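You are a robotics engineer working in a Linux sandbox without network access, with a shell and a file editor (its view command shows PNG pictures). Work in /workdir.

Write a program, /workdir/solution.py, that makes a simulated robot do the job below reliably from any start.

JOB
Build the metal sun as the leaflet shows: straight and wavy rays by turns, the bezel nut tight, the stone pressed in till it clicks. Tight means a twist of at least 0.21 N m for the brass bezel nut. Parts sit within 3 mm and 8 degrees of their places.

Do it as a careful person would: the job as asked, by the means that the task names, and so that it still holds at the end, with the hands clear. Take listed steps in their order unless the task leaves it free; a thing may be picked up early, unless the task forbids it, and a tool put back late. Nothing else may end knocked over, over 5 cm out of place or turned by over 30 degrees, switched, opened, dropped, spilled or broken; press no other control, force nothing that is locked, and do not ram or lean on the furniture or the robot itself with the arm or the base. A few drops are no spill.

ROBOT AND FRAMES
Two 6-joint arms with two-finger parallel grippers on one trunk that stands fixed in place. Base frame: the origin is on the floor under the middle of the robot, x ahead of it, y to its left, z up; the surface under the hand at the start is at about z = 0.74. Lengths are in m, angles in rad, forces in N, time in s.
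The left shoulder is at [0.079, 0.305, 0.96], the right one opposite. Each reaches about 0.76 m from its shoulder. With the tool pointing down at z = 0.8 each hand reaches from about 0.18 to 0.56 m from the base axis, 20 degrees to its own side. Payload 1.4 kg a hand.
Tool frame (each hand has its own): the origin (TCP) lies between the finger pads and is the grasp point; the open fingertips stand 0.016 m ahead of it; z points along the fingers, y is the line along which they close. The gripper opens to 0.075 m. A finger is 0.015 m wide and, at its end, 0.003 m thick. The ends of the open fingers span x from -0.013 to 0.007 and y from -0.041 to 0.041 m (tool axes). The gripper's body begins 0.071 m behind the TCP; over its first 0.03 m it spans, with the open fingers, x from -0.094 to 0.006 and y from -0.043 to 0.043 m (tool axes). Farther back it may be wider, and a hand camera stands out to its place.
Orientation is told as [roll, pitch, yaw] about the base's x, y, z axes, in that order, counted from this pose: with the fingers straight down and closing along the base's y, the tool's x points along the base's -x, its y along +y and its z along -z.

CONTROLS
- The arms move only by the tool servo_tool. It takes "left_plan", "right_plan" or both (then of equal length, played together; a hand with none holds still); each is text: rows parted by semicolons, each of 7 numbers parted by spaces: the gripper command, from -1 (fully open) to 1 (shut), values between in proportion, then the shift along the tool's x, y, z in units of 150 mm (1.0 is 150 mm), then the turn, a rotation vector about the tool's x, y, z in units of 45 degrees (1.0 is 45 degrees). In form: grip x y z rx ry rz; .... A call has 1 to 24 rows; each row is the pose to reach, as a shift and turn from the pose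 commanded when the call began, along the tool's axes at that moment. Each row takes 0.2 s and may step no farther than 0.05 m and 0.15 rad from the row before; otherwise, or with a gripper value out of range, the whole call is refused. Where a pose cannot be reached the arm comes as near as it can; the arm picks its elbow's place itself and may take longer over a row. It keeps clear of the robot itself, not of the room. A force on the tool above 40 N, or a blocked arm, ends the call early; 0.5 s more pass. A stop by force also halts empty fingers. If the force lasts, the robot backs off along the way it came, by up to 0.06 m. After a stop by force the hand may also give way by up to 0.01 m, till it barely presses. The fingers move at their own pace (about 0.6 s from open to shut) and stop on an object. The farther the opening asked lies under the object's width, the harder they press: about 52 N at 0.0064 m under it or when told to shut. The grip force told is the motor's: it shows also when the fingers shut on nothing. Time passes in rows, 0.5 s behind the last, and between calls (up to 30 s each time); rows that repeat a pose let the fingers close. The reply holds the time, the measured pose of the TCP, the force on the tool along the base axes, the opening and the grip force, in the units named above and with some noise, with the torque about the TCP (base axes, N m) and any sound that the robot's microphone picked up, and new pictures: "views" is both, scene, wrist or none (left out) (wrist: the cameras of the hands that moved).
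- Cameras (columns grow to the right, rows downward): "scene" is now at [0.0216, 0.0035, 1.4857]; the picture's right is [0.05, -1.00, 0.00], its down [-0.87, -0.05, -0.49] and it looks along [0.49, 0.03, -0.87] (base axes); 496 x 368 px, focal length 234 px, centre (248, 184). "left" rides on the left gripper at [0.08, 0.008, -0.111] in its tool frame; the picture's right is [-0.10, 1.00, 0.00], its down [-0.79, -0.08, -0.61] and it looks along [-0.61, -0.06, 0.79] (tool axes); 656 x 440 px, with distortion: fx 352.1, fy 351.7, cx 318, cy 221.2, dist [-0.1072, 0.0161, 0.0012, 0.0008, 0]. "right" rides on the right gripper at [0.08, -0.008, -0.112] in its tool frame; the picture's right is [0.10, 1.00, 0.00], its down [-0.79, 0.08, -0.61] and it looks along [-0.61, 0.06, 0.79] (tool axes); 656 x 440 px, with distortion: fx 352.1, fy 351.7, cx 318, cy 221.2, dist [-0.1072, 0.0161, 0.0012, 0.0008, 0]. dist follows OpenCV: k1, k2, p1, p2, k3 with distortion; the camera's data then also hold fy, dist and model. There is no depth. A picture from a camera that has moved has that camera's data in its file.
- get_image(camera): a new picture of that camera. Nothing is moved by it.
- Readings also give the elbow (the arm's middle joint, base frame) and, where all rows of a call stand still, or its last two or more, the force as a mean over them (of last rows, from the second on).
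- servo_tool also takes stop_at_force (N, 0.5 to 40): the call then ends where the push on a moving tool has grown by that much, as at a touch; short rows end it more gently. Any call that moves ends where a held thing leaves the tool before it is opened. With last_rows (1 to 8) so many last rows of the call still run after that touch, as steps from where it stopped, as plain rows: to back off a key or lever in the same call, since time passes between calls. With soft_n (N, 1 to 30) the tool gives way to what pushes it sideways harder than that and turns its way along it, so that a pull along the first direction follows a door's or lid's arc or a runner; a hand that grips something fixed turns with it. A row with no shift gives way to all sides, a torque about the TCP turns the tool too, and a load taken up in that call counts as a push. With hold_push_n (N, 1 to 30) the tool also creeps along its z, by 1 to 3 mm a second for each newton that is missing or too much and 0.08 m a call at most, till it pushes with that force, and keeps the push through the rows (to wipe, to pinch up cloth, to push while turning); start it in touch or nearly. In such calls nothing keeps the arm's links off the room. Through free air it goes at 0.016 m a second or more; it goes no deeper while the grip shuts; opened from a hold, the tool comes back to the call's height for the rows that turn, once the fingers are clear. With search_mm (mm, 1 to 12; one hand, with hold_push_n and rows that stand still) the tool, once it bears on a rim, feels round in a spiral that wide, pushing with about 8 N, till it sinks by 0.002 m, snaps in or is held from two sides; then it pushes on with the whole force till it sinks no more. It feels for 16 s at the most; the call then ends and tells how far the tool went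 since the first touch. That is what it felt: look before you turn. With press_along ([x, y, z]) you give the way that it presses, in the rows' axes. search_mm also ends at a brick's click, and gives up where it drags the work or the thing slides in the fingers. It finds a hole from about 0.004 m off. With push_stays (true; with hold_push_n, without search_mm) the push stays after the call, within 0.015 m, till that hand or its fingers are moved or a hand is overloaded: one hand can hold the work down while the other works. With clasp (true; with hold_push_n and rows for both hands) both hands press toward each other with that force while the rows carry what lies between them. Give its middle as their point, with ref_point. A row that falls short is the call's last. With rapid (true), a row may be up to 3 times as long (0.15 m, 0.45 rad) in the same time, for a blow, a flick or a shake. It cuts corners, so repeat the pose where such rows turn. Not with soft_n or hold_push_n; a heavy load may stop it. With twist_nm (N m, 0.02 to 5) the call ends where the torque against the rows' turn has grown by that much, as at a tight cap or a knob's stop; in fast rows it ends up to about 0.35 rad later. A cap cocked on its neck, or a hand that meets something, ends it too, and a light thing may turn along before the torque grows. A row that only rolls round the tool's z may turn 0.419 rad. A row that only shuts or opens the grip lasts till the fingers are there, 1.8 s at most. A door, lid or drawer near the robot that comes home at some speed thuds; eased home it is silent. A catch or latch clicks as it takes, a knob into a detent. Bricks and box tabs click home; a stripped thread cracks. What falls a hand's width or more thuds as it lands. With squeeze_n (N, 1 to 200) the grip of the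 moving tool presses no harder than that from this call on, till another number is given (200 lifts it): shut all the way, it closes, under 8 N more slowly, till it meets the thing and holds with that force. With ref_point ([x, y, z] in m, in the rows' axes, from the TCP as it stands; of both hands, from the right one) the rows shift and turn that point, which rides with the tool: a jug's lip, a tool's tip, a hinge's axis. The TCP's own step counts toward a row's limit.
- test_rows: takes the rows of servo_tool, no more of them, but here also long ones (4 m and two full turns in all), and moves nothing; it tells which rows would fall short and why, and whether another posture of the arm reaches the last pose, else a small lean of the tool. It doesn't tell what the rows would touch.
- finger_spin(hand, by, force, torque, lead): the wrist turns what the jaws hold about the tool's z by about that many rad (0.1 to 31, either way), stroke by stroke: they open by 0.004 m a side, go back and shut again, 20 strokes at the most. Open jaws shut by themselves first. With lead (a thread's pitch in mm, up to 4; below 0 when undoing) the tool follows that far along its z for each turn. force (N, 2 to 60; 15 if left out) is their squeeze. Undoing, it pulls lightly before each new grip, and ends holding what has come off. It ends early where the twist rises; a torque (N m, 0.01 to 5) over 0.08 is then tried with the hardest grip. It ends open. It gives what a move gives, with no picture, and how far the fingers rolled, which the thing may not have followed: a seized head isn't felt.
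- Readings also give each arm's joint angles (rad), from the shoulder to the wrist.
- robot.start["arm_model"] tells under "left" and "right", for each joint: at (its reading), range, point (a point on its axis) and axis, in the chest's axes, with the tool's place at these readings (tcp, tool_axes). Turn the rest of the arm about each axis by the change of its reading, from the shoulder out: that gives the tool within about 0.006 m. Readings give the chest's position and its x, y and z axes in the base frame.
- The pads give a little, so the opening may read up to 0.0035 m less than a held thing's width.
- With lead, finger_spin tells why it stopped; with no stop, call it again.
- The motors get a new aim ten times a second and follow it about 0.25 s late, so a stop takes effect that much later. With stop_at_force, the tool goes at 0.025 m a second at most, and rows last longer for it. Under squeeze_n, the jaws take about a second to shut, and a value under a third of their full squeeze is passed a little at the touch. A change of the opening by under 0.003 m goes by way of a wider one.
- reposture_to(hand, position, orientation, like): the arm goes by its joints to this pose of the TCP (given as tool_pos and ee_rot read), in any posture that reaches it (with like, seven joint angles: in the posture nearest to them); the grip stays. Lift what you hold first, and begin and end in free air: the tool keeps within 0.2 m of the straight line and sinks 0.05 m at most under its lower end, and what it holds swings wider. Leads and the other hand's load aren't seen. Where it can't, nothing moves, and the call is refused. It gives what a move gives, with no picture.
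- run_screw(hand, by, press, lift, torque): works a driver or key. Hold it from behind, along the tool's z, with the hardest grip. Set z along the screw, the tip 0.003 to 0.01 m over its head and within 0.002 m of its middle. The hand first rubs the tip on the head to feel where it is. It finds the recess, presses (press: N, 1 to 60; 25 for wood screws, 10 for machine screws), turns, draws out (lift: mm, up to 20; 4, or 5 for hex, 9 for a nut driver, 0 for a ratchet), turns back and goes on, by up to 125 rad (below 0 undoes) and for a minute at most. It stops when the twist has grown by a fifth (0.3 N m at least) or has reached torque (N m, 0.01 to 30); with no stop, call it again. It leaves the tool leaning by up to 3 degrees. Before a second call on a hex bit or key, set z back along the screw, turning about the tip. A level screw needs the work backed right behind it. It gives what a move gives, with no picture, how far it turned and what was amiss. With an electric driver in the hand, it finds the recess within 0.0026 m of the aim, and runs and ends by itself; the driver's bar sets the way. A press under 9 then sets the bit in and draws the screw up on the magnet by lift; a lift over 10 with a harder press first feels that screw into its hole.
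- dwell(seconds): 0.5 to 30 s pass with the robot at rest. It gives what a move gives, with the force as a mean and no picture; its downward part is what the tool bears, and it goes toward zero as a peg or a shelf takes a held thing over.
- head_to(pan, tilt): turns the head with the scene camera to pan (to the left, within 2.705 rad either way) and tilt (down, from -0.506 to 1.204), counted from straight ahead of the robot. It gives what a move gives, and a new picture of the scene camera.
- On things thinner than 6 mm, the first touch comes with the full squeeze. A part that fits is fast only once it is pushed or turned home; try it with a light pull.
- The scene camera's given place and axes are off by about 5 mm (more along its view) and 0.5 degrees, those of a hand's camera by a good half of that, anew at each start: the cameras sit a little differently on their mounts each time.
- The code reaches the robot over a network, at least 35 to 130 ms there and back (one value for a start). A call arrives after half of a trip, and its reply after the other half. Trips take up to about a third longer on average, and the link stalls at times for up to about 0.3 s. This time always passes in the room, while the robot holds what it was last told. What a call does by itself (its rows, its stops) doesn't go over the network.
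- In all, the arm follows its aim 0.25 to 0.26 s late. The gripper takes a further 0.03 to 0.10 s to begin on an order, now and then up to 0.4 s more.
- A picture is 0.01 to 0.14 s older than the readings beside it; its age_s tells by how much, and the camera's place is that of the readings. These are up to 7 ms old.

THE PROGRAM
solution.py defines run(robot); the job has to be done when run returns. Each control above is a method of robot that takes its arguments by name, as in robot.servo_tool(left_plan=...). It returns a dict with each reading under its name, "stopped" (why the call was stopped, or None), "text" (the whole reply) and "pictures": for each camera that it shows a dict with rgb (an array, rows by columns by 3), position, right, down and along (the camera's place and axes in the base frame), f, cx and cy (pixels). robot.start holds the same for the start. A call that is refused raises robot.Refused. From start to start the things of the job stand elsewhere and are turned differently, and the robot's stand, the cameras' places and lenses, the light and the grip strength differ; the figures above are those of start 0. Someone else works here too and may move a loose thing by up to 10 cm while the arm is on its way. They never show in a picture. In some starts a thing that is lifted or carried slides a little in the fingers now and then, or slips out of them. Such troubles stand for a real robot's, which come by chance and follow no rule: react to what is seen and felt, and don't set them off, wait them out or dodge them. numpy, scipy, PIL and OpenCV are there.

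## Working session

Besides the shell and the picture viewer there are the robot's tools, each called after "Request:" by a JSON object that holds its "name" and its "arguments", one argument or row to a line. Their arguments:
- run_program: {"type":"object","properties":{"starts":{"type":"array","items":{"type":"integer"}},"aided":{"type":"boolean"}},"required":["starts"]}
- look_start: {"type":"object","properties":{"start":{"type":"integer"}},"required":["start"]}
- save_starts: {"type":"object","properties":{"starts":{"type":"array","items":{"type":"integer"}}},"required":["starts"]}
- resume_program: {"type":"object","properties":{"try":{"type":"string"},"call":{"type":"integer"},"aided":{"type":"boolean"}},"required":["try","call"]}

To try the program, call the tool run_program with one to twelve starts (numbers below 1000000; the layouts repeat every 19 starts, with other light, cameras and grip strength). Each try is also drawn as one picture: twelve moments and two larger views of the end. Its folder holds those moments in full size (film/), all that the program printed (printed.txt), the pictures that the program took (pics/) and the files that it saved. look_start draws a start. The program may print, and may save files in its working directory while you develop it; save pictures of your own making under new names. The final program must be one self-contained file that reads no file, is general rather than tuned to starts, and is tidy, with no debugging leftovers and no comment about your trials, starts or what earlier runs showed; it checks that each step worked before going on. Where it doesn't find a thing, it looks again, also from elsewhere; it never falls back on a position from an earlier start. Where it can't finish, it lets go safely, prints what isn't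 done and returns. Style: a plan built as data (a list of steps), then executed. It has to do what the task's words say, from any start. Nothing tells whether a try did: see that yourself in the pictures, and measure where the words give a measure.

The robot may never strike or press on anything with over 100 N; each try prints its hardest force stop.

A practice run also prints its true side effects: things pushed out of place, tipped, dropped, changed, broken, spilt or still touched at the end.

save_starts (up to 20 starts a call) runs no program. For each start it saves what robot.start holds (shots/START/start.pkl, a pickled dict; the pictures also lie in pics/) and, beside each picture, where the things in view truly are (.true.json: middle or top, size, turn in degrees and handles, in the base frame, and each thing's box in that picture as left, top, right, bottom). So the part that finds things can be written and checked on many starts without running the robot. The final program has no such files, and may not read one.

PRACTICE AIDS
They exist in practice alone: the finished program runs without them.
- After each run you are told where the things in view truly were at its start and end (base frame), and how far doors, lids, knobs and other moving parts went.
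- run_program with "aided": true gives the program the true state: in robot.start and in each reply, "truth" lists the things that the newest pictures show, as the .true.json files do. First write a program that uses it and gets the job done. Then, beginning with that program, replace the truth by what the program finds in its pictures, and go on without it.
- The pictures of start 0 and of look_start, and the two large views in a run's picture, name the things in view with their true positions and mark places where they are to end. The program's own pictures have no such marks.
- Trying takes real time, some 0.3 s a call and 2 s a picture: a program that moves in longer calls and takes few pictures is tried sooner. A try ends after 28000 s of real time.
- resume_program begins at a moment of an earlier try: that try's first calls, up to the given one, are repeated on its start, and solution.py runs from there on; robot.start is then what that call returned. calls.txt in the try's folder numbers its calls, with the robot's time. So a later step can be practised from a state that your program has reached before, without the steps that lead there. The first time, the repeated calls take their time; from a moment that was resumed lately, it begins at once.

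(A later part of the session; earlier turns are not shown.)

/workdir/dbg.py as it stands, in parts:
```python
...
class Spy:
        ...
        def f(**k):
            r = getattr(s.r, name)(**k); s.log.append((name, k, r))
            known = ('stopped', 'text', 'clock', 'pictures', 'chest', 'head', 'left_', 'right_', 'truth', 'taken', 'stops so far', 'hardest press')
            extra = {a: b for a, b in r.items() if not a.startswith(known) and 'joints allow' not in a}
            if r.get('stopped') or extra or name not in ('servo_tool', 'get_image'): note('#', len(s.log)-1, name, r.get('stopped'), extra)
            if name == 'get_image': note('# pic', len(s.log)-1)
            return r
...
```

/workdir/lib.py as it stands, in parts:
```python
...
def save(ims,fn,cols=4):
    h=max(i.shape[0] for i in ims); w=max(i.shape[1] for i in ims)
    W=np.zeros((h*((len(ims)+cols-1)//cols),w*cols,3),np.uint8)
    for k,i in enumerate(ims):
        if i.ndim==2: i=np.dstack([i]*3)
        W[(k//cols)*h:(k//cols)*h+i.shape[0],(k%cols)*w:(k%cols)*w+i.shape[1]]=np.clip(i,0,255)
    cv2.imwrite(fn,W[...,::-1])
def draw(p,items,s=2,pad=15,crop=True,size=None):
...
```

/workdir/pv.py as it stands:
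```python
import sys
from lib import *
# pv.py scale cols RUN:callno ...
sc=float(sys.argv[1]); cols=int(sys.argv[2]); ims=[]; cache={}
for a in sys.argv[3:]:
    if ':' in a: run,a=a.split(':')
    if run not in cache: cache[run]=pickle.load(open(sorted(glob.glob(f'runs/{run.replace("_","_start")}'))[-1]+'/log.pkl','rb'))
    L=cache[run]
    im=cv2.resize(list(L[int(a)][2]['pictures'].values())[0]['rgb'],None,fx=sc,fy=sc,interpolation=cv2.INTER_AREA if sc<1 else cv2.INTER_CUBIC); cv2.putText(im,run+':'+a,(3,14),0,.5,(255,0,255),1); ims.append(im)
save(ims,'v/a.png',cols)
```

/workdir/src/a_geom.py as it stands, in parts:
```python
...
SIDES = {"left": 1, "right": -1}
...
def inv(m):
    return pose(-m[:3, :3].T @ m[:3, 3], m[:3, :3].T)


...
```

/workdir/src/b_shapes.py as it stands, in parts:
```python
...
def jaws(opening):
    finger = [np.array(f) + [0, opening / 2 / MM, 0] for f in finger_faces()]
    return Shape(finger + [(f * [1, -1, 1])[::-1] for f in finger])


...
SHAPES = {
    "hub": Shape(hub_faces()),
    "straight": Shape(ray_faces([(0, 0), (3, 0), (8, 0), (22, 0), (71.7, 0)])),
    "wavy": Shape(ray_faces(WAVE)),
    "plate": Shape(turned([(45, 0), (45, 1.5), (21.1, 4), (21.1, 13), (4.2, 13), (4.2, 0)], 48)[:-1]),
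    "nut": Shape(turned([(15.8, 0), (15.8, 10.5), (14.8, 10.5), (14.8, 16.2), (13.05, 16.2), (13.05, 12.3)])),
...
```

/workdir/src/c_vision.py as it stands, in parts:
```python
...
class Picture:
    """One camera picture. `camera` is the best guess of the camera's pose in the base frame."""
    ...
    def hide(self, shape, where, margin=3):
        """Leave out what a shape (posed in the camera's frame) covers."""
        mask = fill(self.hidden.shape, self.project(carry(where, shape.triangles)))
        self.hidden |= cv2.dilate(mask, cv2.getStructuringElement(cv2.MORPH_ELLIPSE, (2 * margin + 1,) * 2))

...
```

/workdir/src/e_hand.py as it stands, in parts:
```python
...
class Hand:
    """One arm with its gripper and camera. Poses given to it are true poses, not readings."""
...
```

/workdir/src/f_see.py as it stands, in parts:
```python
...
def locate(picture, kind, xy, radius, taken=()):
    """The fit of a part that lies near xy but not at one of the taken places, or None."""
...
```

Request:
{"name": "run_program", "arguments": {
  "starts": [8,14,3,0,13],
  "aided": true
}}

```text
start 8: the program ran to its end; ended at 872 s after 402 calls; force stops 0; side effects: none; picture: runs/012_start8/film.png
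truly, at the start (base frame, m): sun hub middle [0.419, 0.101, 0.754], turned -171.0 degrees; straight brass ray middle [0.377, 0.363, 0.745], turned -16.0 degrees; wavy copper ray middle [0.61, -0.097, 0.745], turned -72.0 degrees; straight brass ray middle [0.427, -0.032, 0.745], turned 89.0 degrees; wavy copper ray middle [0.427, 0.261, 0.745], turned -66.0 degrees; straight brass ray middle [0.532, 0.37, 0.745], turned 87.0 degrees; wavy copper ray middle [0.313, -0.133, 0.745], turned -112.0 degrees; straight brass ray middle [0.585, 0.034, 0.745], turned -33.0 degrees; wavy copper ray middle [0.56, 0.212, 0.745], turned -151.0 degrees; straight brass ray middle [0.472, 0.409, 0.745], turned -83.0 degrees; wavy copper ray middle [0.514, 0.051, 0.745], turned -88.0 degrees; copper face plate middle [0.724, 0.453, 0.747], turned -142.0 degrees; brass bezel nut middle [0.384, -0.118, 0.748], turned -2.0 degrees; turquoise centre stone middle [0.439, -0.287, 0.748], turned -143.0 degrees; polish tin middle [0.47, 0.825, 0.748], turned -98.0 degrees
truly, at the end (base frame, m): sun hub middle [0.439, 0.218, 0.754], turned 6.0 degrees; straight brass ray middle [0.515, 0.226, 0.745], turned 7.0 degrees; wavy copper ray middle [0.527, -0.13, 0.745], turned -72.0 degrees; straight brass ray middle [0.383, 0.168, 0.745], turned -139.0 degrees; wavy copper ray middle [0.491, 0.266, 0.745], turned 42.0 degrees; straight brass ray middle [0.455, 0.292, 0.745], turned 79.0 degrees; wavy copper ray middle [0.313, -0.133, 0.745], turned -112.0 degrees; straight brass ray middle [0.47, 0.15, 0.745], turned -65.0 degrees; wavy copper ray middle [0.472, 0.427, 0.745], turned 93.0 degrees; straight brass ray middle [0.374, 0.255, 0.745], turned 150.0 degrees; wavy copper ray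 middle [0.514, 0.051, 0.745], turned -88.0 degrees; copper face plate middle [0.679, 0.44, 0.747], turned -143.0 degrees; brass bezel nut middle [0.384, -0.118, 0.748], turned -2.0 degrees; turquoise centre stone middle [0.439, -0.287, 0.748], turned -143.0 degrees; copper wire spool middle [0.93, 0.53, 0.753], turned 90.0 degrees; jade bead tin middle [0.9, 0.62, 0.773], turned -93.0 degrees
truly, parts that move: teal mailer lid flap turns from 90 (shut) to 0 (open) degrees: -0 at the start, -0 to -0 on the way, -0 at the end
Trouble (put a straight ray into pocket 9): the left arm was stopped: stopped in row 9 (left hand): the held thing left the tool; the commanded pose is now the measured one
Trouble (put a wavy ray into pocket 4): the left arm was stopped: stopped in row 12 (left hand): the held thing left the tool; the commanded pose is now the measured one
Trouble (put a wavy ray into pocket 4): not found: wavy ray
Trouble (put a wavy ray into pocket 4): not found: wavy ray
Trouble (put a wavy ray into pocket 4): not found: wavy ray
Trouble (put a wavy ray into pocket 4): not found: wavy ray
Trouble (put a wavy ray into pocket 4): not found: wavy ray

start 14: the program ran to its end; ended at 1309 s after 606 calls; force stops 0; side effects: none; picture: runs/012_start14/film.png
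truly, at the start (base frame, m): sun hub middle [0.551, 0.164, 0.754], turned -120.0 degrees; straight brass ray middle [0.436, 0.437, 0.745], turned 16.0 degrees; wavy copper ray middle [0.644, -0.068, 0.745], turned -105.0 degrees; straight brass ray middle [0.431, -0.026, 0.745], turned 161.0 degrees; wavy copper ray middle [0.441, 0.344, 0.745], turned 115.0 degrees; straight brass ray middle [0.647, 0.43, 0.745], turned -121.0 degrees; wavy copper ray middle [0.424, 0.113, 0.745], turned -138.0 degrees; straight brass ray middle [0.632, 0.037, 0.745], turned 105.0 degrees; wavy copper ray middle [0.688, 0.207, 0.745], turned 92.0 degrees; straight brass ray middle [0.556, 0.332, 0.745], turned 47.0 degrees; wavy copper ray middle [0.456, 0.039, 0.745], turned -165.0 degrees; copper face plate middle [0.533, 0.577, 0.747], turned 60.0 degrees; brass bezel nut middle [0.422, -0.206, 0.748], turned -135.0 degrees; turquoise centre stone middle [0.691, -0.191, 0.748], turned -125.0 degrees
truly, at the end (base frame, m): sun hub middle [0.499, 0.289, 0.754], turned -92.0 degrees; straight brass ray middle [0.572, 0.31, 0.745], turned 15.0 degrees; wavy copper ray middle [0.565, 0.266, 0.745], turned -20.0 degrees; straight brass ray middle [0.428, 0.315, 0.745], turned 160.0 degrees; wavy copper ray middle [0.458, 0.348, 0.745], turned 124.0 degrees; straight brass ray middle [0.541, 0.226, 0.745], turned -56.0 degrees; wavy copper ray middle [0.43, 0.269, 0.745], turned -165.0 degrees; straight brass ray middle [0.451, 0.229, 0.745], turned -128.0 degrees; wavy copper ray middle [0.541, 0.345, 0.745], turned 52.0 degrees; straight brass ray middle [0.501, 0.365, 0.745], turned 89.0 degrees; wavy copper ray middle [0.498, 0.218, 0.745], turned -91.0 degrees; copper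 face plate middle [0.498, 0.289, 0.755], turned 22.0 degrees; brass bezel nut middle [0.422, -0.206, 0.748], turned -135.0 degrees; leaflet middle [0.872, 0.194, 0.873], turned -98.0 degrees
truly, parts that move: teal mailer lid flap turns from 90 (shut) to 0 (open) degrees: -0 at the start, -0 to -0 on the way, -0 at the end
Trouble (put a straight ray into pocket 9): the straight ray isn't where it should be
Trouble (put a wavy ray into pocket 8): the wavy ray doesn't go into its place
Trouble (put a wavy ray into pocket 8): the wavy ray doesn't go into its place
Trouble (put a wavy ray into pocket 10): the wavy ray isn't where it should be
Trouble (put the face plate on): the face plate doesn't sit in its place
Trouble (put the face plate on): not found: face plate
Trouble (put the face plate on): not found: face plate
Trouble (put the face plate on): not found: face plate
Trouble (put the face plate on): not found: face plate
Trouble (put the face plate on): not found: face plate

start 3: the program ran to its end; ended at 891 s after 416 calls; force stops 0; side effects: none; picture: runs/012_start3/film.png
truly, at the start (base frame, m): sun hub middle [0.475, 0.182, 0.754], turned -80.0 degrees; straight brass ray middle [0.354, 0.332, 0.745], turned 97.0 degrees; wavy copper ray middle [0.549, -0.134, 0.745], turned -10.0 degrees; straight brass ray middle [0.354, 0.007, 0.745], turned 66.0 degrees; wavy copper ray middle [0.474, 0.381, 0.745], turned 88.0 degrees; straight brass ray middle [0.593, 0.361, 0.745], turned -153.0 degrees; wavy copper ray middle [0.434, -0.089, 0.745], turned 18.0 degrees; straight brass ray middle [0.564, -0.022, 0.745], turned 157.0 degrees; wavy copper ray middle [0.626, 0.217, 0.745], turned 77.0 degrees; straight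 brass ray middle [0.485, 0.273, 0.745], turned 17.0 degrees; wavy copper ray middle [0.595, 0.075, 0.745], turned -27.0 degrees; copper face plate middle [0.472, 0.504, 0.747], turned -42.0 degrees; brass bezel nut middle [0.419, -0.157, 0.748], turned 159.0 degrees; turquoise centre stone middle [0.447, -0.24, 0.748], turned -113.0 degrees
truly, at the end (base frame, m): sun hub middle [0.416, 0.173, 0.754], turned 67.0 degrees; straight brass ray middle [0.491, 0.166, 0.745], turned -5.0 degrees; wavy copper ray middle [0.469, 0.128, 0.745], turned -42.0 degrees; straight brass ray middle [0.446, 0.243, 0.745], turned 67.0 degrees; wavy copper ray middle [0.4, 0.242, 0.745], turned 102.0 degrees; straight brass ray middle [0.35, 0.135, 0.745], turned -150.0 degrees; wavy copper ray middle [0.345, 0.179, 0.745], turned 174.0 degrees; straight brass ray middle [0.433, 0.099, 0.745], turned -77.0 degrees; wavy copper ray middle [0.476, 0.21, 0.745], turned 31.0 degrees; straight brass ray middle [0.359, 0.223, 0.745], turned 139.0 degrees; wavy copper ray middle [0.388, 0.107, 0.745], turned -113.0 degrees; copper face plate middle [0.415, 0.173, 0.755], turned 114.0 degrees; brass bezel nut middle [0.419, -0.157, 0.748], turned 159.0 degrees; turquoise centre stone middle [0.447, -0.24, 0.748], turned -113.0 degrees; leaflet middle [0.815, 0.087, 0.873], turned -84.0 degrees
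truly, parts that move: teal mailer lid flap turns from 90 (shut) to 0 (open) degrees: -0 at the start, -0 to -0 on the way, -0 at the end
Trouble (put a straight ray into pocket 1): the left arm was stopped: stopped in row 1 (left hand): the held thing left the tool; the commanded pose is now the measured one
Trouble (put the face plate on): the face plate doesn't sit in its place
Trouble (put the face plate on): not found: face plate
Trouble (put the face plate on): not found: face plate
Trouble (put the face plate on): not found: face plate
Trouble (put the face plate on): not found: face plate
Trouble (put the face plate on): not found: face plate

start 0: the program ran to its end; ended at 836 s after 379 calls; force stops 0; side effects: none; picture: runs/012_start0/film.png
truly, at the start (base frame, m): sun hub middle [0.376, -0.014, 0.754], turned -94.0 degrees; straight brass ray middle [0.403, 0.302, 0.745], turned 90.0 degrees; wavy copper ray middle [0.457, -0.265, 0.745], turned -83.0 degrees; straight brass ray middle [0.385, -0.243, 0.745], turned -91.0 degrees; wavy copper ray middle [0.41, 0.126, 0.745], turned -173.0 degrees; straight brass ray middle [0.57, -0.011, 0.745], turned -114.0 degrees; wavy copper ray middle [0.306, -0.234, 0.745], turned -67.0 degrees; straight brass ray middle [0.61, -0.128, 0.745], turned -112.0 degrees; wavy copper ray middle [0.585, 0.107, 0.745], turned 6.0 degrees; straight brass ray middle [0.454, -0.023, 0.745], turned -88.0 degrees; wavy copper ray middle [0.379, -0.143, 0.745], turned 29.0 degrees; copper face plate middle [0.467, 0.47, 0.747], turned 27.0 degrees; brass bezel nut middle [0.447, -0.344, 0.748], turned -73.0 degrees; turquoise centre stone middle [0.395, -0.454, 0.748], turned 55.0 degrees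; polish tin middle [0.42, 0.675, 0.748], turned -98.0 degrees
truly, at the end (base frame, m): sun hub middle [0.402, -0.071, 0.754], turned 57.0 degrees; straight brass ray middle [0.403, 0.302, 0.745], turned 90.0 degrees; wavy copper ray middle [0.457, -0.265, 0.745], turned -83.0 degrees; straight brass ray middle [0.473, -0.044, 0.745], turned 21.0 degrees; wavy copper ray middle [0.41, 0.126, 0.745], turned -173.0 degrees; straight brass ray middle [0.57, -0.011, 0.745], turned -114.0 degrees; wavy copper ray middle [0.306, -0.234, 0.745], turned -67.0 degrees; straight brass ray middle [0.61, -0.128, 0.745], turned -112.0 degrees; wavy copper ray middle [0.585, 0.107, 0.745], turned 6.0 degrees; straight brass ray middle [0.396, 0.005, 0.748], turned 100.0 degrees; wavy copper ray middle [0.538, -0.24, 0.745], turned -84.0 degrees; copper face plate middle [0.467, 0.47, 0.747], turned 27.0 degrees; brass bezel nut middle [0.447, -0.344, 0.748], turned -73.0 degrees; turquoise centre stone middle [0.395, -0.454, 0.748], turned 55.0 degrees; polish tin middle [0.42, 0.675, 0.748], turned -98.0 degrees; jade bead tin middle [0.85, 0.47, 0.773], turned -93.0 degrees
truly, parts that move: teal mailer lid flap turns from 90 (shut) to 0 (open) degrees: -0 at the start, -0 to -0 on the way, -0 at the end
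Trouble (set the hub where it can be worked on): the right arm was stopped: stopped in row 1 (right hand): the held thing left the tool; the commanded pose is now the measured one
Trouble (put a straight ray into pocket 1): the straight ray isn't where it should be
Trouble (put a straight ray into pocket 3): the sun isn't where it was
Trouble (put a straight ray into pocket 3): the sun isn't where it was
Trouble (put a straight ray into pocket 3): the sun isn't where it was
Trouble (put a straight ray into pocket 3): the left arm was stopped: stopped in row 18 (left hand): the held thing left the tool; the commanded pose is now the measured one
Trouble (put a straight ray into pocket 3): not found: straight ray
Trouble (put a straight ray into pocket 3): not found: straight ray

start 13: the program ran to its end; ended at 1289 s after 608 calls; force stops 0; side effects: none; picture: runs/012_start13/film.png
truly, at the start (base frame, m): sun hub middle [0.621, -0.13, 0.754], turned -89.0 degrees; straight brass ray middle [0.47, -0.061, 0.745], turned -30.0 degrees; wavy copper ray middle [0.593, -0.256, 0.745], turned -90.0 degrees; straight brass ray middle [0.508, -0.155, 0.745], turned 103.0 degrees; wavy copper ray middle [0.521, 0.175, 0.745], turned -68.0 degrees; straight brass ray middle [0.598, 0.172, 0.745], turned 74.0 degrees; wavy copper ray middle [0.364, -0.19, 0.745], turned 19.0 degrees; straight brass ray middle [0.707, -0.237, 0.745], turned -73.0 degrees; wavy copper ray middle [0.591, 0.026, 0.745], turned -59.0 degrees; straight brass ray middle [0.478, 0.04, 0.745], turned 20.0 degrees; wavy copper ray middle [0.531, -0.307, 0.745], turned -119.0 degrees; copper face plate middle [0.406, 0.176, 0.747], turned -101.0 degrees; brass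 bezel nut middle [0.457, -0.402, 0.748], turned 39.0 degrees; polish tin middle [0.52, 0.625, 0.748], turned -98.0 degrees
truly, at the end (base frame, m): sun hub middle [0.492, -0.37, 0.754], turned -153.0 degrees; straight brass ray middle [0.48, -0.296, 0.745], turned 99.0 degrees; wavy copper ray middle [0.431, -0.404, 0.745], turned -151.0 degrees; straight brass ray middle [0.56, -0.335, 0.745], turned 27.0 degrees; wavy copper ray middle [0.561, -0.38, 0.745], turned -9.0 degrees; straight brass ray middle [0.547, -0.424, 0.745], turned -45.0 degrees; wavy copper ray middle [0.523, -0.307, 0.745], turned 62.0 degrees; straight brass ray middle [0.418, -0.36, 0.745], turned 173.0 degrees; wavy copper ray middle [0.504, -0.439, 0.745], turned -81.0 degrees; straight brass ray middle [0.458, -0.438, 0.745], turned -116.0 degrees; wavy copper ray middle [0.441, -0.322, 0.745], turned 136.0 degrees; copper face plate middle [0.491, -0.37, 0.755], turned -144.0 degrees; brass bezel nut middle [0.444, -0.201, 0.748], turned -92.0 degrees; polish tin middle [0.52, 0.625, 0.748], turned -98.0 degrees
Trouble (put a wavy ray into pocket 8): the sun isn't where it was
Trouble (put the face plate on): the face plate doesn't sit in its place
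Trouble (put the face plate on): not found: face plate
Trouble (put the face plate on): not found: face plate
Trouble (put the face plate on): not found: face plate
Trouble (put the face plate on): not found: face plate
Trouble (put the face plate on): not found: face plate
```

```bash
cd /workdir; for r in 012_start3 012_start13 012_start14; do grep -v -E '^(descend)' runs/$r/dbg.txt | sed -n '/===== put the face plate/,/TROUBLE/p' | grep -v 'sits [sw]' | head -24 | cut -c1-120; echo; done
```

```text
===== put the face plate on 327
# 328 head_to None {}
survey 4 [-11.8   4.4] []
# pic 330
sun [-2.7 -2.8 -0.9 -0.1  0.3 -0.4] 0.98 4688
# pic 333
measure l plate [464.8 506.9 740.3  -0.   -0.    0.1] 0.84 2
take l plate 0  0.0434
# pic 342
held plate [ 0.9 -2.4 -0.4 -0.2  0.2 -0. ] 0.83 563
sun [ 1.2  0.   0.9  0.2 -0.3  0.3] 0.94 3235
MISS [ -6.7   0.5  24.    1.5   1.  161.8]
# pic 348
held plate [ 0.  -0.2  0.1  0.1 -0.2  0. ] 0.83 566
sun [ 0.2  0.8 -0.5  0.2  0.   0.1] 0.95 3339
MISS [ -1.7  -0.7  22.3   0.5   0.5 161.8]
# pic 354
held plate [-0.  0. -0. -0.  0. -0.] 0.81 561
sun [ 0.3  0.2 -0.  -0.  -0.1  0. ] 0.94 3291
MISS [ -1.2  -0.2  23.5   0.1   0.1 161.8]
# pic 360
held plate [-0. -0.  0. -0.  0. -0.] 0.81 543
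sun [-0.3 -0.3  0.1  0.   0.  -0.1] 0.94 3259
MISS [ -0.9   0.6  24.1   0.2  -0.  161.8]

===== put the face plate on 493
# 494 head_to None {}
survey 4 [-4.9  2.7] []
# pic 496
sun [ 0.2  1.6 -1.2 -0.1  0.2  0.4] 0.93 3459
# pic 499
measure l plate [406.  178.3 738.9  -0.    0.   -0. ] 0.89 1
take l plate 0  0.0433
# pic 507
measure l plate [487.8   1.2 740.   -0.2  -0.1   0. ] 0.88 0
# pic 511
measure r plate [487.4   0.9 739.7  -0.   -0.1   0. ] 0.91 0
take r plate 0  0.0422
# pic 516
held plate [ 0.3 -0.2 -0.2  0.  -0.3  0. ] 0.81 590
sun [ 1.5 -1.6  1.4 -0.3 -0.4 -0.3] 0.87 2656
MISS [ -6.4   6.7  21.6  -0.7   1.8 -89.3]
# pic 522
held plate [ 0.  -0.   0.  -0.   0.1  0. ] 0.82 561
sun [ 0.4  0.9 -0.6 -0.1  0.1  0.2] 0.86 2784
MISS [ -2.4   1.7  20.8   0.4   0.7 -89.7]
# pic 528
held plate [ 0.   0.   0.  -0.1  0.  -0. ] 0.84 574
sun [ 0.2  0.  -0.2 -0.   0.   0. ] 0.85 2751

===== put the face plate on 535
# 536 head_to None {}
survey 4 [-9.1 -1.9] []
# pic 538
sun [-2.  -3.3 -1.3 -0.2  0.1 -0.5] 0.97 4203
# pic 540
measure l plate [527.3 587.3 739.9   0.2  -0.1   0. ] 0.77 0
take l plate 24  0.0431
# pic 546
held plate [-0.  -0.  -0.1 -0.2 -0.1 -0. ] 0.67 399
sun [ 3.   0.5  0.5 -0.2 -0.6  0.1] 0.84 2609
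MISS [-11.4   3.4  25.2  -0.7   3.1 -54.1]
# pic 552
held plate [ 0.2  0.1  0.4  0.6 -0.6 -0. ] 0.68 399
sun [-0.3 -0.9 -0.4 -0.  -0.  -0. ] 0.81 2710
MISS [ -2.6   0.6  22.    0.2  -0.1 -54.3]
# pic 556
held plate [ 0.3  0.2  0.1  0.4 -0.5  0. ] 0.73 499
sun [ 0.4  0.9 -0.2  0.2  0.1  0.3] 0.79 2376
MISS [ -0.3  -0.6  23.4   0.1  -0.7 -54.7]
SUNK 23.4 24.1 [-0.6, 0.7, 1.9]
# pic 561
sun [-2.9  0.5  0.4  0.3  0.5 -0.2] 0.9 3419
sits plate [-1.6  0.4  2.6  1.6  0.6  0. ] 0.78
```

```bash
cd /workdir && for r in 012_start3 012_start13; do grep -v -E '^(descend|held|sun)' runs/$r/dbg.txt | sed -n '/===== put the face plate/,/TROUBLE/p' | grep -E 'MISS|SUNK|sits p|pic' | tail -12 | tr '\n' ' '| cut -c1-600; echo; done; sed -n '/===== put the face plate/,/MISS/p' runs/012_start3/dbg.txt | grep -c descend;  sed -n '/===== put the face plate/,/TROUBLE/p' runs/012_start3/dbg.txt | grep descend | sed -n 3,14p;  python pv.py 1 2 012_14:556 561 012_3:333 360
```

```text
# pic 384 # pic 386 # pic 389 # pic 393 # pic 395 # pic 398 # pic 402 # pic 404 # pic 407 # pic 411 # pic 413 # pic 416 

# pic 580 # pic 582 # pic 584 # pic 588 # pic 590 # pic 592 # pic 596 # pic 598 # pic 600 # pic 604 # pic 606 # pic 608 

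3
descend [-2.  -1.2 -0.4 -0.2  0.4 -0.2] [ 4. 17.  0.  9. 10.  7.]
descend [-3.  -0.9 -4.3 -0.   1.  -0. ] [ 4. 13.  1. 10. 12.  7.]
descend [-2.6 -0.7 -4.4 -0.3  0.8  0.1] [ 4. 11.  0.  9. 15.  6.]
descend [-2.4 -1.2 -2.6 -0.3  0.5 -0.2] [ 3. 10.  0.  8. 17.  7.]
descend [-2.2 -0.3 -3.1 -0.1  0.7  0.1] [ 3.  8.  0.  9. 19.  6.]
descend [-1.4  0.  -2.3 -0.1  0.2  0.1] [ 3.  7.  0.  7. 19.  6.]
descend [-1.8  0.2 -2.2 -0.2  0.2  0.1] [ 3.  7.  0.  6. 20.  6.]
descend [-1.9 -0.2 -1.6  0.1  0.4 -0.1] [ 3.  6.  0.  6. 21.  6.]
descend [-1.5 -0.4 -0.8 -0.   0.2  0.1] [ 2.  6.  0.  6. 22.  5.]
descend [-1.6  0.1 -1.8  0.1  0.3 -0.2] [ 2.  5.  0.  6. 22.  5.]
descend [-0.8  0.1 -0.5 -0.1  0.1  0.1] [ 2.  5.  0.  6. 22.  5.]
descend [-1.1  0.3 -1.1  0.1  0.2 -0.1] [ 2.  5.  0.  5. 22.  5.]
```

View /workdir/v/a.png

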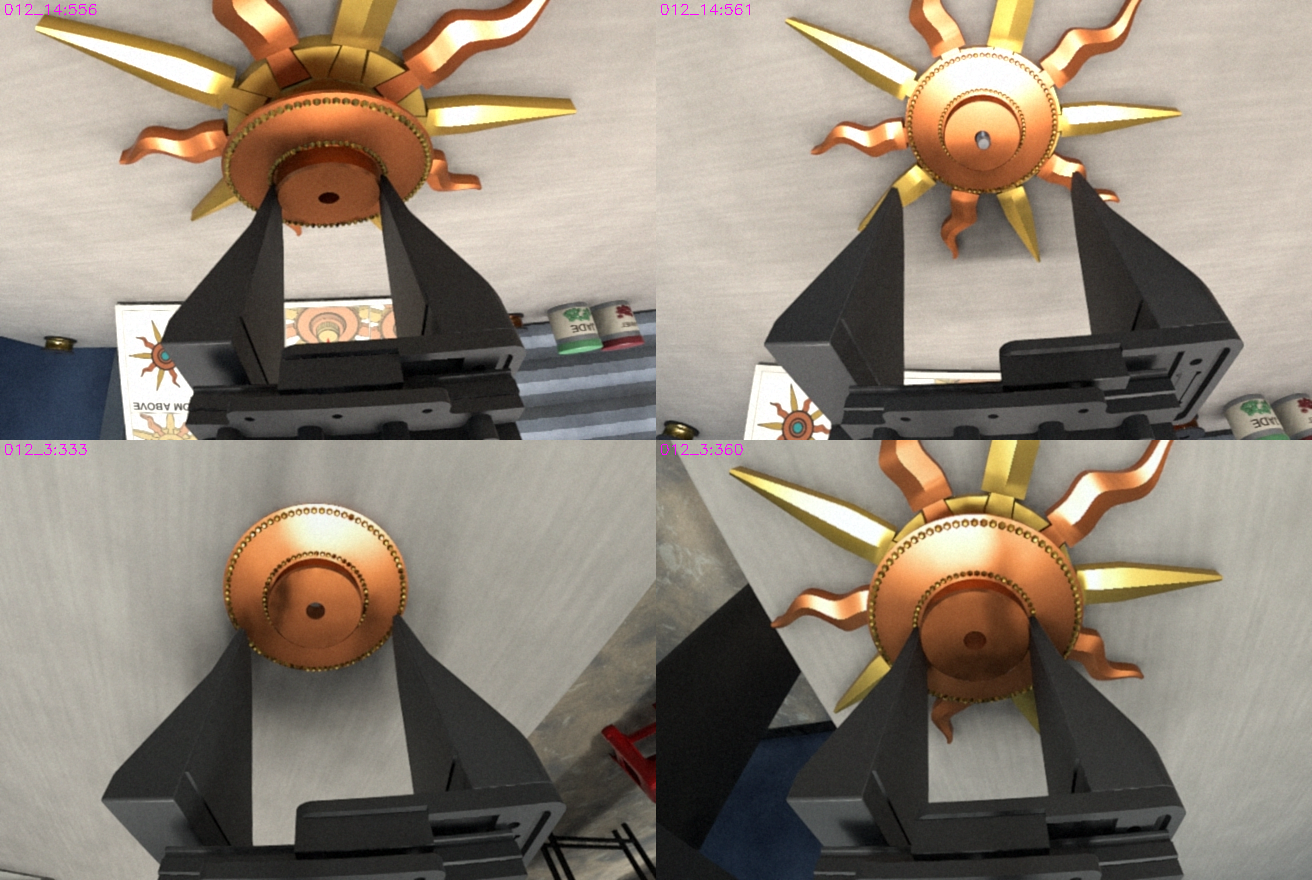

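```bash
cd /workdir && cat >> lib.py <<'E'
def replay_pic(run,i,L=None):
    """Picture of call i with a nominal camera, the last reply, and the side"""
    L=L or pickle.load(open(f'runs/{run}/log.pkl','rb')); side,data=list(L[i][2]['pictures'].items())[0]
    r=next(l[2] for l in L[i::-1] if 'left_tool_pos' in l[2]); p=Picture(data)
    if side!='scene': p.hide(jaws(r[side+'_gripper_width']),inv(Hand.MOUNTS[side]),6)
    return p,r,side
E
cat > ta.py <<'E'
from lib import *
items=[('012_start3',333,(.472,.504),0),('012_start13',499,(.406,.176),0),('012_start13',507,(.49,0),0),('012_start14',540,(.533,.577),0),('012_start14',561,(.498,.289),.0077),('010_start8',32,(.724,.453),0)]
ims=[];out=[]
for run,i,xy,h in items:
    p,r,side=replay_pic(run,i); f=locate(p,'plate',np.array(xy),.04)
    if f is None: print('none',run,i); continue
    print(f.share,f.score); ims.append(draw(p,[(SHAPES['plate'],f.pose)],size=560,pad=8)); out.append((p,f.pose))
pickle.dump([(run,i) for run,i,_,_ in items],open('/tmp/x.pkl','wb'))
save(ims,'v/a.png',3)
E
python ta.py; grep -A12 'face plate' shots/0/pics/000_scene.true.json | tr -d ' \n' | cut -c1-400
```

```text
0.8263598326359832 597.1237583636741
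0.8786610878661087 628.3173599570757
0.8613445378151261 616.8768717032729
0.7723880597014925 599.1903878485734
none 012_start14 561
0.833634719710669 405.42235954924274
{"time_s":0.0,"things":[{"name":"sunhub","centre":[0.376,-0.014,0.754],"size":[0.092,0.092,0.029],"yaw":-94.0,"tilt":0,"foot_top_z":[0.74,0.769],"box":[245,190,272,215]},{"name":"straightbrassray","centre":[0.403,0.302,0.745],"size":[0.087,0.018,0.01],"yaw":90.0,"tilt":0,"foot_top_z":[0.74,0.751],"box":[159,189,184,195]},{"name":"wavycopperray","centre":[0.457,-0.265,0.745],"size":[0.077,0.023,0.0
```

View /workdir/v/a.png

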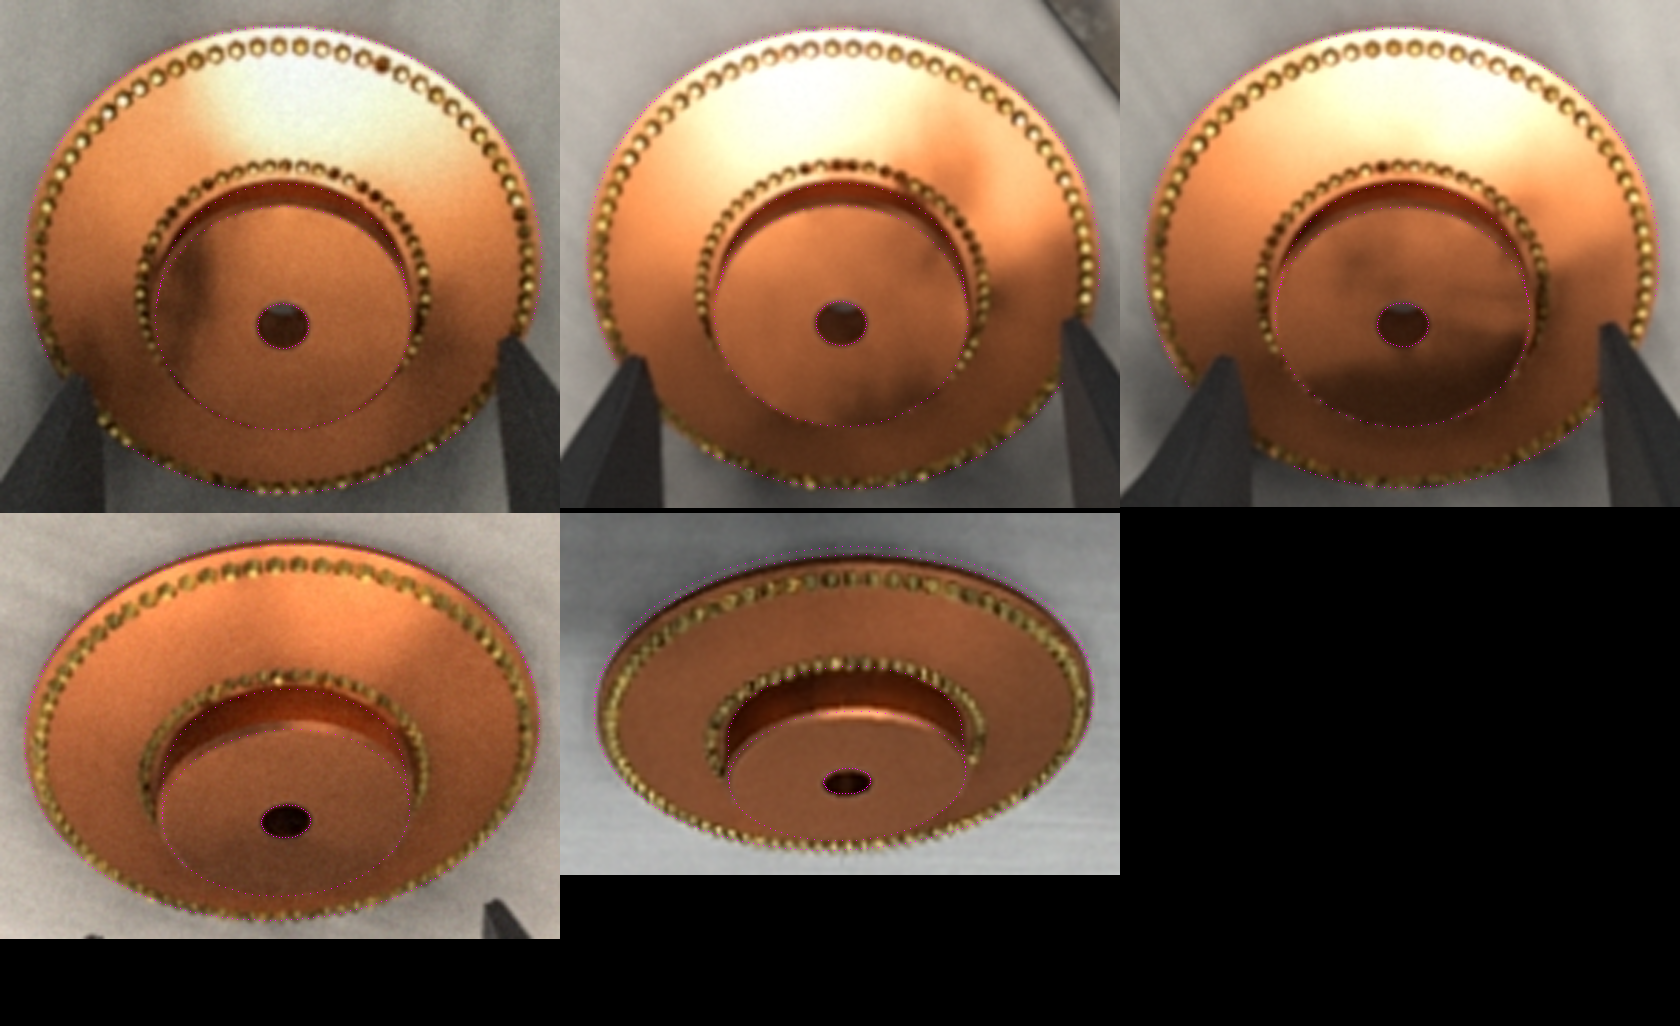

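```bash
cd /workdir && for r in 012_start0 012_start8 012_start3 012_start13 012_start14; do echo "== $r"; grep -v -E '^(descend|=====|survey)' runs/$r/dbg.txt | grep -B4 -E "^TROUBLE (the|a)" | grep -v -E 'TROUBLE not|sits' | cut -c1-110 | sed 's/the held thing.*//' | head -42; done
```

```text
== 012_start0
# pic 35
measure r wavy [ 345.6 -154.4  739.2   -0.     0.    28.2] 0.9 1
take r wavy 0  0.0195
# 40 servo_tool stopped in row 1 (right hand): 
TROUBLE the right arm was stopped: stopped in row 1 (right hand): 
--
take r straight 0  0.0175
# pic 105
measure r straight [ 358.7 -318.9  741.6   -0.1    0.1   78.7] 0.79 0
# pic 107
TROUBLE the straight ray isn't where it should be
--
MISS [ 4.8  3.5  5.  -0.1 -0.2 -0.2]
# pic 173
held straight [ 0.2  0.1  2.   0.6 -0.9 -0.3] 0.64 247
sun [ 0.9 -1.4 -1.5  0.1  0.  -0.1] 0.64 582
TROUBLE the sun isn't where it was
--
MISS [ 3.5  4.7  7.1  0.9 -0.2 -0.1]
# pic 246
held straight [ 0.2 -0.   0.2  0.6 -0.1  0.1] 0.73 248
sun [ 0.  -0.3 -0.3 -0.   0.   0.1] 0.64 551
TROUBLE the sun isn't where it was
--
MISS [ 6.4  5.9  5.2  1.  -0.1 -0.3]
# pic 305
held straight [ 0.  -0.  -0.1 -0.1  0.1 -0. ] 0.8 331
sun [-0.9  2.   1.5 -0.1  0.   0.1] 0.62 560
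TROUBLE the sun isn't where it was
--
# pic 315
measure l straight [360.8  85.6 739.9   0.1  -0.  179.8] 0.85 0
take l straight 0 B 0.0175
# 321 servo_tool stopped in row 18 (left hand): 
TROUBLE the left arm was stopped: stopped in row 18 (left hand): 
== 012_start8
# pic 209
measure l straight [559.2  45.8 737.4   0.    0.2 -33.2] 0.99 37
take l straight 24  0.017
# 215 servo_tool stopped in row 9 (left hand): 
TROUBLE the left arm was stopped: stopped in row 9 (left hand): 
--
# pic 279
measure l wavy [485.  537.  739.8   0.    0.  125.9] 0.95 0
take l wavy 0  0.019
# 283 servo_tool stopped in row 12 (left hand): 
TROUBLE the left arm was stopped: stopped in row 12 (left hand): 
== 012_start3
# pic 75
measure l straight [352.8 302.6 739.5   0.   -0.   96.4] 0.87 0
take l straight 0  0.0175
# 80 servo_tool stopped in row 1 (left hand): 
TROUBLE the left arm was stopped: stopped in row 1 (left hand): 
--
SUNK 23.9 24.7 [-1.5, 0.7, 2.3]
# pic 371
sun [-0.8  1.3  0.9 -0.2  0.2  0.4] 0.92 3685
TROUBLE the face plate doesn't sit in its place
== 012_start13
MISS [-1.5 -3.6  6.3 -0.5  0.8 -0.3]
# pic 416
held wavy [ 0.3  0.1 -0.4  0.1 -0.1 -0.1] 0.75 323
sun [ 0.6  0.7  1.  -0.1  0.3 -0.3] 0.65 1923
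TROUBLE the sun isn't where it was
--
SUNK 22.0 22.9 [-0.1, 0.8, -0.2]
# pic 568
sun [-2.9 -1.2 -0.4  0.4  0.1 -0.3] 0.91 3555
TROUBLE the face plate doesn't sit in its place
== 012_start14
sun [ 0.3  3.   0.4 -1.   0.7  0.3] 0.97 2418
# 222 head_to None {}
# pic 224
TROUBLE the straight ray isn't where it should be
--
held wavy [ 0.   0.  -0.1  0.2 -0.4  0. ] 0.92 401
sun [ 0.3  0.3 -0.  -0.1 -0.   0.1] 0.82 1622
MISS [-0.2 -0.2  7.9  0.2 -0.3  0.1]
SUNK 7.9 3.0 [0.8, 0.4, 6.6]
TROUBLE the wavy ray doesn't go into its place
--
held wavy [-0.1  0.  -0.1  0.  -0.1 -0. ] 0.92 447
sun [ 0.   0.   0.3 -0.1 -0.   0. ] 0.76 1579
MISS [-0.6  0.2  8.5  0.1  0.2 -0.2]
SUNK 8.5 3.0 [-1.5, 1.1, 5.7]
TROUBLE the wavy ray doesn't go into its place
--
# pic 495
measure r wavy [563.4 -74.5 739.1   0.    0.  -99.6] 0.96 3
take r wavy 24 B 0.0189
# pic 503
TROUBLE the wavy ray isn't where it should be
--
SUNK 23.4 24.1 [-0.6, 0.7, 1.9]
# pic 561
sun [-2.9  0.5  0.4  0.3  0.5 -0.2] 0.9 3419
TROUBLE the face plate doesn't sit in its place
```

```bash
cd /workdir && grep -v -E '^(descend|held|# pic)' runs/012_start0/dbg.txt | sed -n '/pocket 3/,/TROUBLE/p' | head -24 | cut -c1-80;  sed -n '/pocket 3/,/TROUBLE/p' runs/012_start0/dbg.txt | grep descend | sed -n 3,12p; grep -v -E '^(descend|held|sun)' runs/012_start14/dbg.txt | sed -n '/pocket 8/,/pocket 10/p' | grep -E -B2 'take|SUNK|sits' | grep -v -e '--' | cut -c1-60 | tr '\n' ';' | cut -c1-1800; python pv.py 1 2 012_0:173 246 012_13:416 012_14:503
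```

```text
===== put a straight ray into pocket 3 131
# 132 head_to None {}
survey 13 [-1.7 -2.3] []
sun [-2.5 -1.5 -1.3 -0.7  0.9 -0.5] 0.93 1381
measure l straight [501.2 205.7 739.1  -0.    0.   79.7] 0.98 1
take l straight 0 B 0.0172
sun [ 4.1 -0.   0.5 -0.3  0.   0.2] 0.96 745
MISS [ 1.7  5.9 12.4 -0.7 -0.3 -1.3]
sun [-1.1 -0.5 -0.   0.4 -0.3  0.1] 0.91 637
MISS [ 6.3  4.3  6.2  1.   0.8 -0. ]
sun [ 0.9  0.2 -0.9  0.6 -0.3  0. ] 0.81 616
MISS [6.3 5.3 6.3 0.1 1.6 0.3]
sun [-0.7 -0.2  0.1 -0.3  0.1  0.1] 0.75 613
MISS [ 5.6  4.5  6.2  0.8 -0.3 -0. ]
sun [-0.6  1.9  1.2 -0.  -0.2  0.1] 0.65 608
MISS [ 4.8  3.5  5.  -0.1 -0.2 -0.2]
sun [ 0.9 -1.4 -1.5  0.1  0.  -0.1] 0.64 582
TROUBLE the sun isn't where it was
===== put a straight ray into pocket 3 174
measure l straight [359.6  86.1 740.5   0.   -0.  179.2] 0.95 0
# 181 head_to None {}
survey 13 [-2. -3.] []
measure l straight [359.9  85.1 739.4   0.    0.  178.9] 0.92 0
take l straight 0 B 0.0175
descend [-2.   2.9 -3.3  0.4  0.8 -0.2] [ 6. 21.  2.  5.  0. 19.]
descend [-5.1  6.  -1.3  1.   0.5 -0.1] [ 6. 23.  0.  5.  0. 19.]
descend [-5.6  6.3 -1.4  0.9  0.8  0. ] [ 6. 26.  0.  5.  0. 19.]
descend [-5.3  4.5 -2.   1.   0.6 -0.2] [ 5. 27.  0.  6.  0. 19.]
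descend [-4.8  4.7 -2.5  0.9  0.7 -0. ] [ 5. 28.  0.  6.  0. 19.]
descend [-5.5  4.8 -2.5  0.9  0.8  0.1] [ 5. 29.  0.  7.  0. 19.]
descend [-6.3  6.9 -2.8  0.9  1.1 -0.2] [ 5. 30.  0.  7.  1. 20.]
descend [-4.2  4.7 -2.4  0.5  0.6  0.2] [ 5. 30.  0.  5.  1. 19.]
descend [-3.4  4.1 -3.1  0.5  0.5 -0.1] [ 5. 30.  0.  3.  1. 20.]
descend [-4.6  5.8 -3.1  0.9  0.8 -0.2] [ 6. 30.  0.  3.  1. 21.]
# pic 355;measure l wavy [ 477.1   52.1  739.4   -0.1   -0.1 -164.2] 0;take l wavy 0 B 0.0195;# pic 379;MISS [-0.1 -0.7  7.6  0.3 -0.2  0.2];SUNK 7.6 4.5 [-0.6, 0.6, 1.9];# pic 385;MISS [ 0.2 -0.3  8.1 -0.1 -0.4 -0.1];SUNK 8.1 2.9 [-1.2, 0.7, 5.0];# pic 390;MISS [ 0.2  0.2  8.5  0.4 -0.4 -0.1];SUNK 8.5 3.9 [-1.2, 1.0, 5.9];# pic 399;MISS [-0.2 -0.2  7.9  0.2 -0.3  0.1];SUNK 7.9 3.0 [0.8, 0.4, 6.6];# pic 410;measure l wavy [ 490.   120.7  739.2   -0.    -0.1 -179.8] 0;take l wavy 0 B 0.0195;# pic 431;MISS [ 0.3 -0.   7.2  0.1  0.2  0.1];SUNK 7.2 2.6 [-2.4, 1.2, 6.0];# pic 442;MISS [-0.9 -0.1  8.5  0.1 -0.2  0.2];SUNK 8.5 4.2 [-2.7, 0.6, 4.6];# pic 448;MISS [0.4 0.3 8.4 0.2 0.1 0.1];SUNK 8.4 2.2 [-0.8, 0.2, 5.8];# pic 459;MISS [-0.6  0.2  8.5  0.1  0.2 -0.2];SUNK 8.5 3.0 [-1.5, 1.1, 5.7];# pic 470;measure l wavy [ 490.   120.6  739.2   -0.    -0.  -179.8] 0;take l wavy 0 B 0.0195;# pic 485;MISS [-0.4 -0.3  7.4  0.1 -0.4  0.4];SUNK 7.4 5.2 [-1.2, 0.4, 2.3];# pic 490;sits wavy [ 0.9  0.5 -1.   0.6  0.7  1. ] 0.92;
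```

View /workdir/v/a.png

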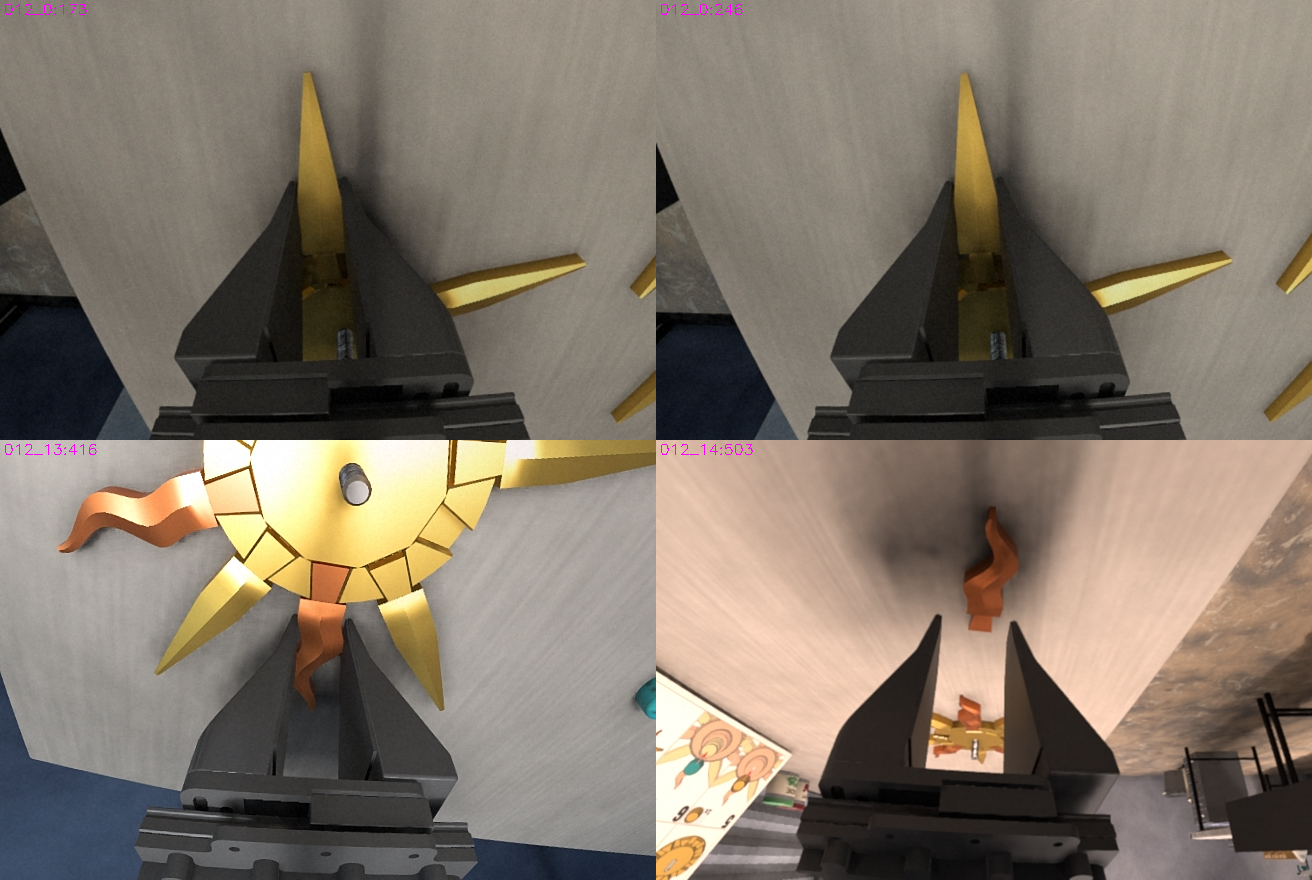

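```bash
cd /workdir && cat > ta.py <<'E'
from lib import *
import re
for run in sorted(glob.glob('runs/012_*')):
    L=pickle.load(open(run+'/log.pkl','rb')); n=0
    for i,(name,k,r) in enumerate(L):
        e=[a+str(b) for a,b in r.items() if 'joints allow' in a]
        if e:
            n+=1
            if n<4: print(run[5:],i,e[0][:260],[r[s+'_joint angles'] for s in SIDES if s+'_plan' in k])
    print(run,n)
E
python ta.py; sed -n 128,150p runs/012_start0/calls.txt | cut -c1-100
```

```text
012_start0 1 left joints allow a turn about the tool's z of[2.269, -2.269] [[-0.869, -0.227, 0.0, 2.142, 1.223, 1.574, 0.003]]
012_start0 2 right joints allow a turn about the tool's z of[2.269, -2.269] [[-0.871, -0.211, 0.0, 2.14, 1.222, 1.578, -0.002]]
012_start0 4 right joints allow a turn about the tool's z of[3.142, -1.047] [[-0.344, 0.579, 0.0, 1.684, 0.871, 1.567, -0.904]]
runs/012_start0 280
012_start13 1 left joints allow a turn about the tool's z of[2.269, -2.269] [[-0.871, -0.223, 0.0, 2.142, 1.225, 1.571, 0.003]]
012_start13 2 right joints allow a turn about the tool's z of[2.269, -2.269] [[-0.881, -0.209, 0.0, 2.136, 1.222, 1.578, -0.012]]
012_start13 4 right joints allow a turn about the tool's z of[2.094, -2.094] [[-0.171, 1.0, 0.0, 0.958, 0.698, 1.573, 0.0]]
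runs/012_start13 456
012_start14 1 left joints allow a turn about the tool's z of[2.269, -2.269] [[-0.876, -0.208, 0.0, 2.136, 1.218, 1.573, -0.005]]
012_start14 2 right joints allow a turn about the tool's z of[2.269, -2.269] [[-0.88, -0.209, 0.0, 2.138, 1.216, 1.581, -0.009]]
012_start14 4 right joints allow a turn about the tool's z of[3.142, -1.047] [[0.34, 0.649, 0.0, 1.567, 0.932, 1.56, -0.911]]
runs/012_start14 441
012_start3 1 left joints allow a turn about the tool's z of[2.269, -2.269] [[-0.871, -0.204, 0.0, 2.133, 1.216, 1.587, 0.003]]
012_start3 2 right joints allow a turn about the tool's z of[2.269, -2.269] [[-0.874, -0.211, 0.0, 2.143, 1.215, 1.585, -0.002]]
012_start3 4 right joints allow a turn about the tool's z of[3.142, -1.047] [[0.223, 0.661, 0.0, 1.545, 0.941, 1.566, -0.911]]
runs/012_start3 298
012_start8 1 left joints allow a turn about the tool's z of[2.269, -2.269] [[-0.878, -0.23, 0.0, 2.143, 1.227, 1.567, -0.009]]
012_start8 2 right joints allow a turn about the tool's z of[2.269, -2.269] [[-0.871, -0.223, 0.0, 2.142, 1.222, 1.574, -0.002]]
012_start8 4 right joints allow a turn about the tool's z of[3.142, -1.047] [[0.122, 0.686, 0.0, 1.501, 0.953, 1.559, -0.913]]
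runs/012_start8 273
128 278.9 s servo_tool
129 281.2 s servo_tool
130 281.3 s get_image
131 285.2 s servo_tool
132 286.3 s head_to
133 291.0 s servo_tool
134 291.1 s get_image
135 295.5 s servo_tool
136 295.6 s get_image
137 298.5 s servo_tool
138 300.9 s servo_tool
139 303.3 s servo_tool
140 304.7 s servo_tool
141 306.1 s servo_tool
142 310.0 s servo_tool
143 310.1 s get_image
144 313.6 s servo_tool
145 316.0 s servo_tool
146 318.4 s servo_tool
147 320.8 s servo_tool
148 323.2 s servo_tool
149 323.2 s get_image
150 327.5 s servo_tool
```

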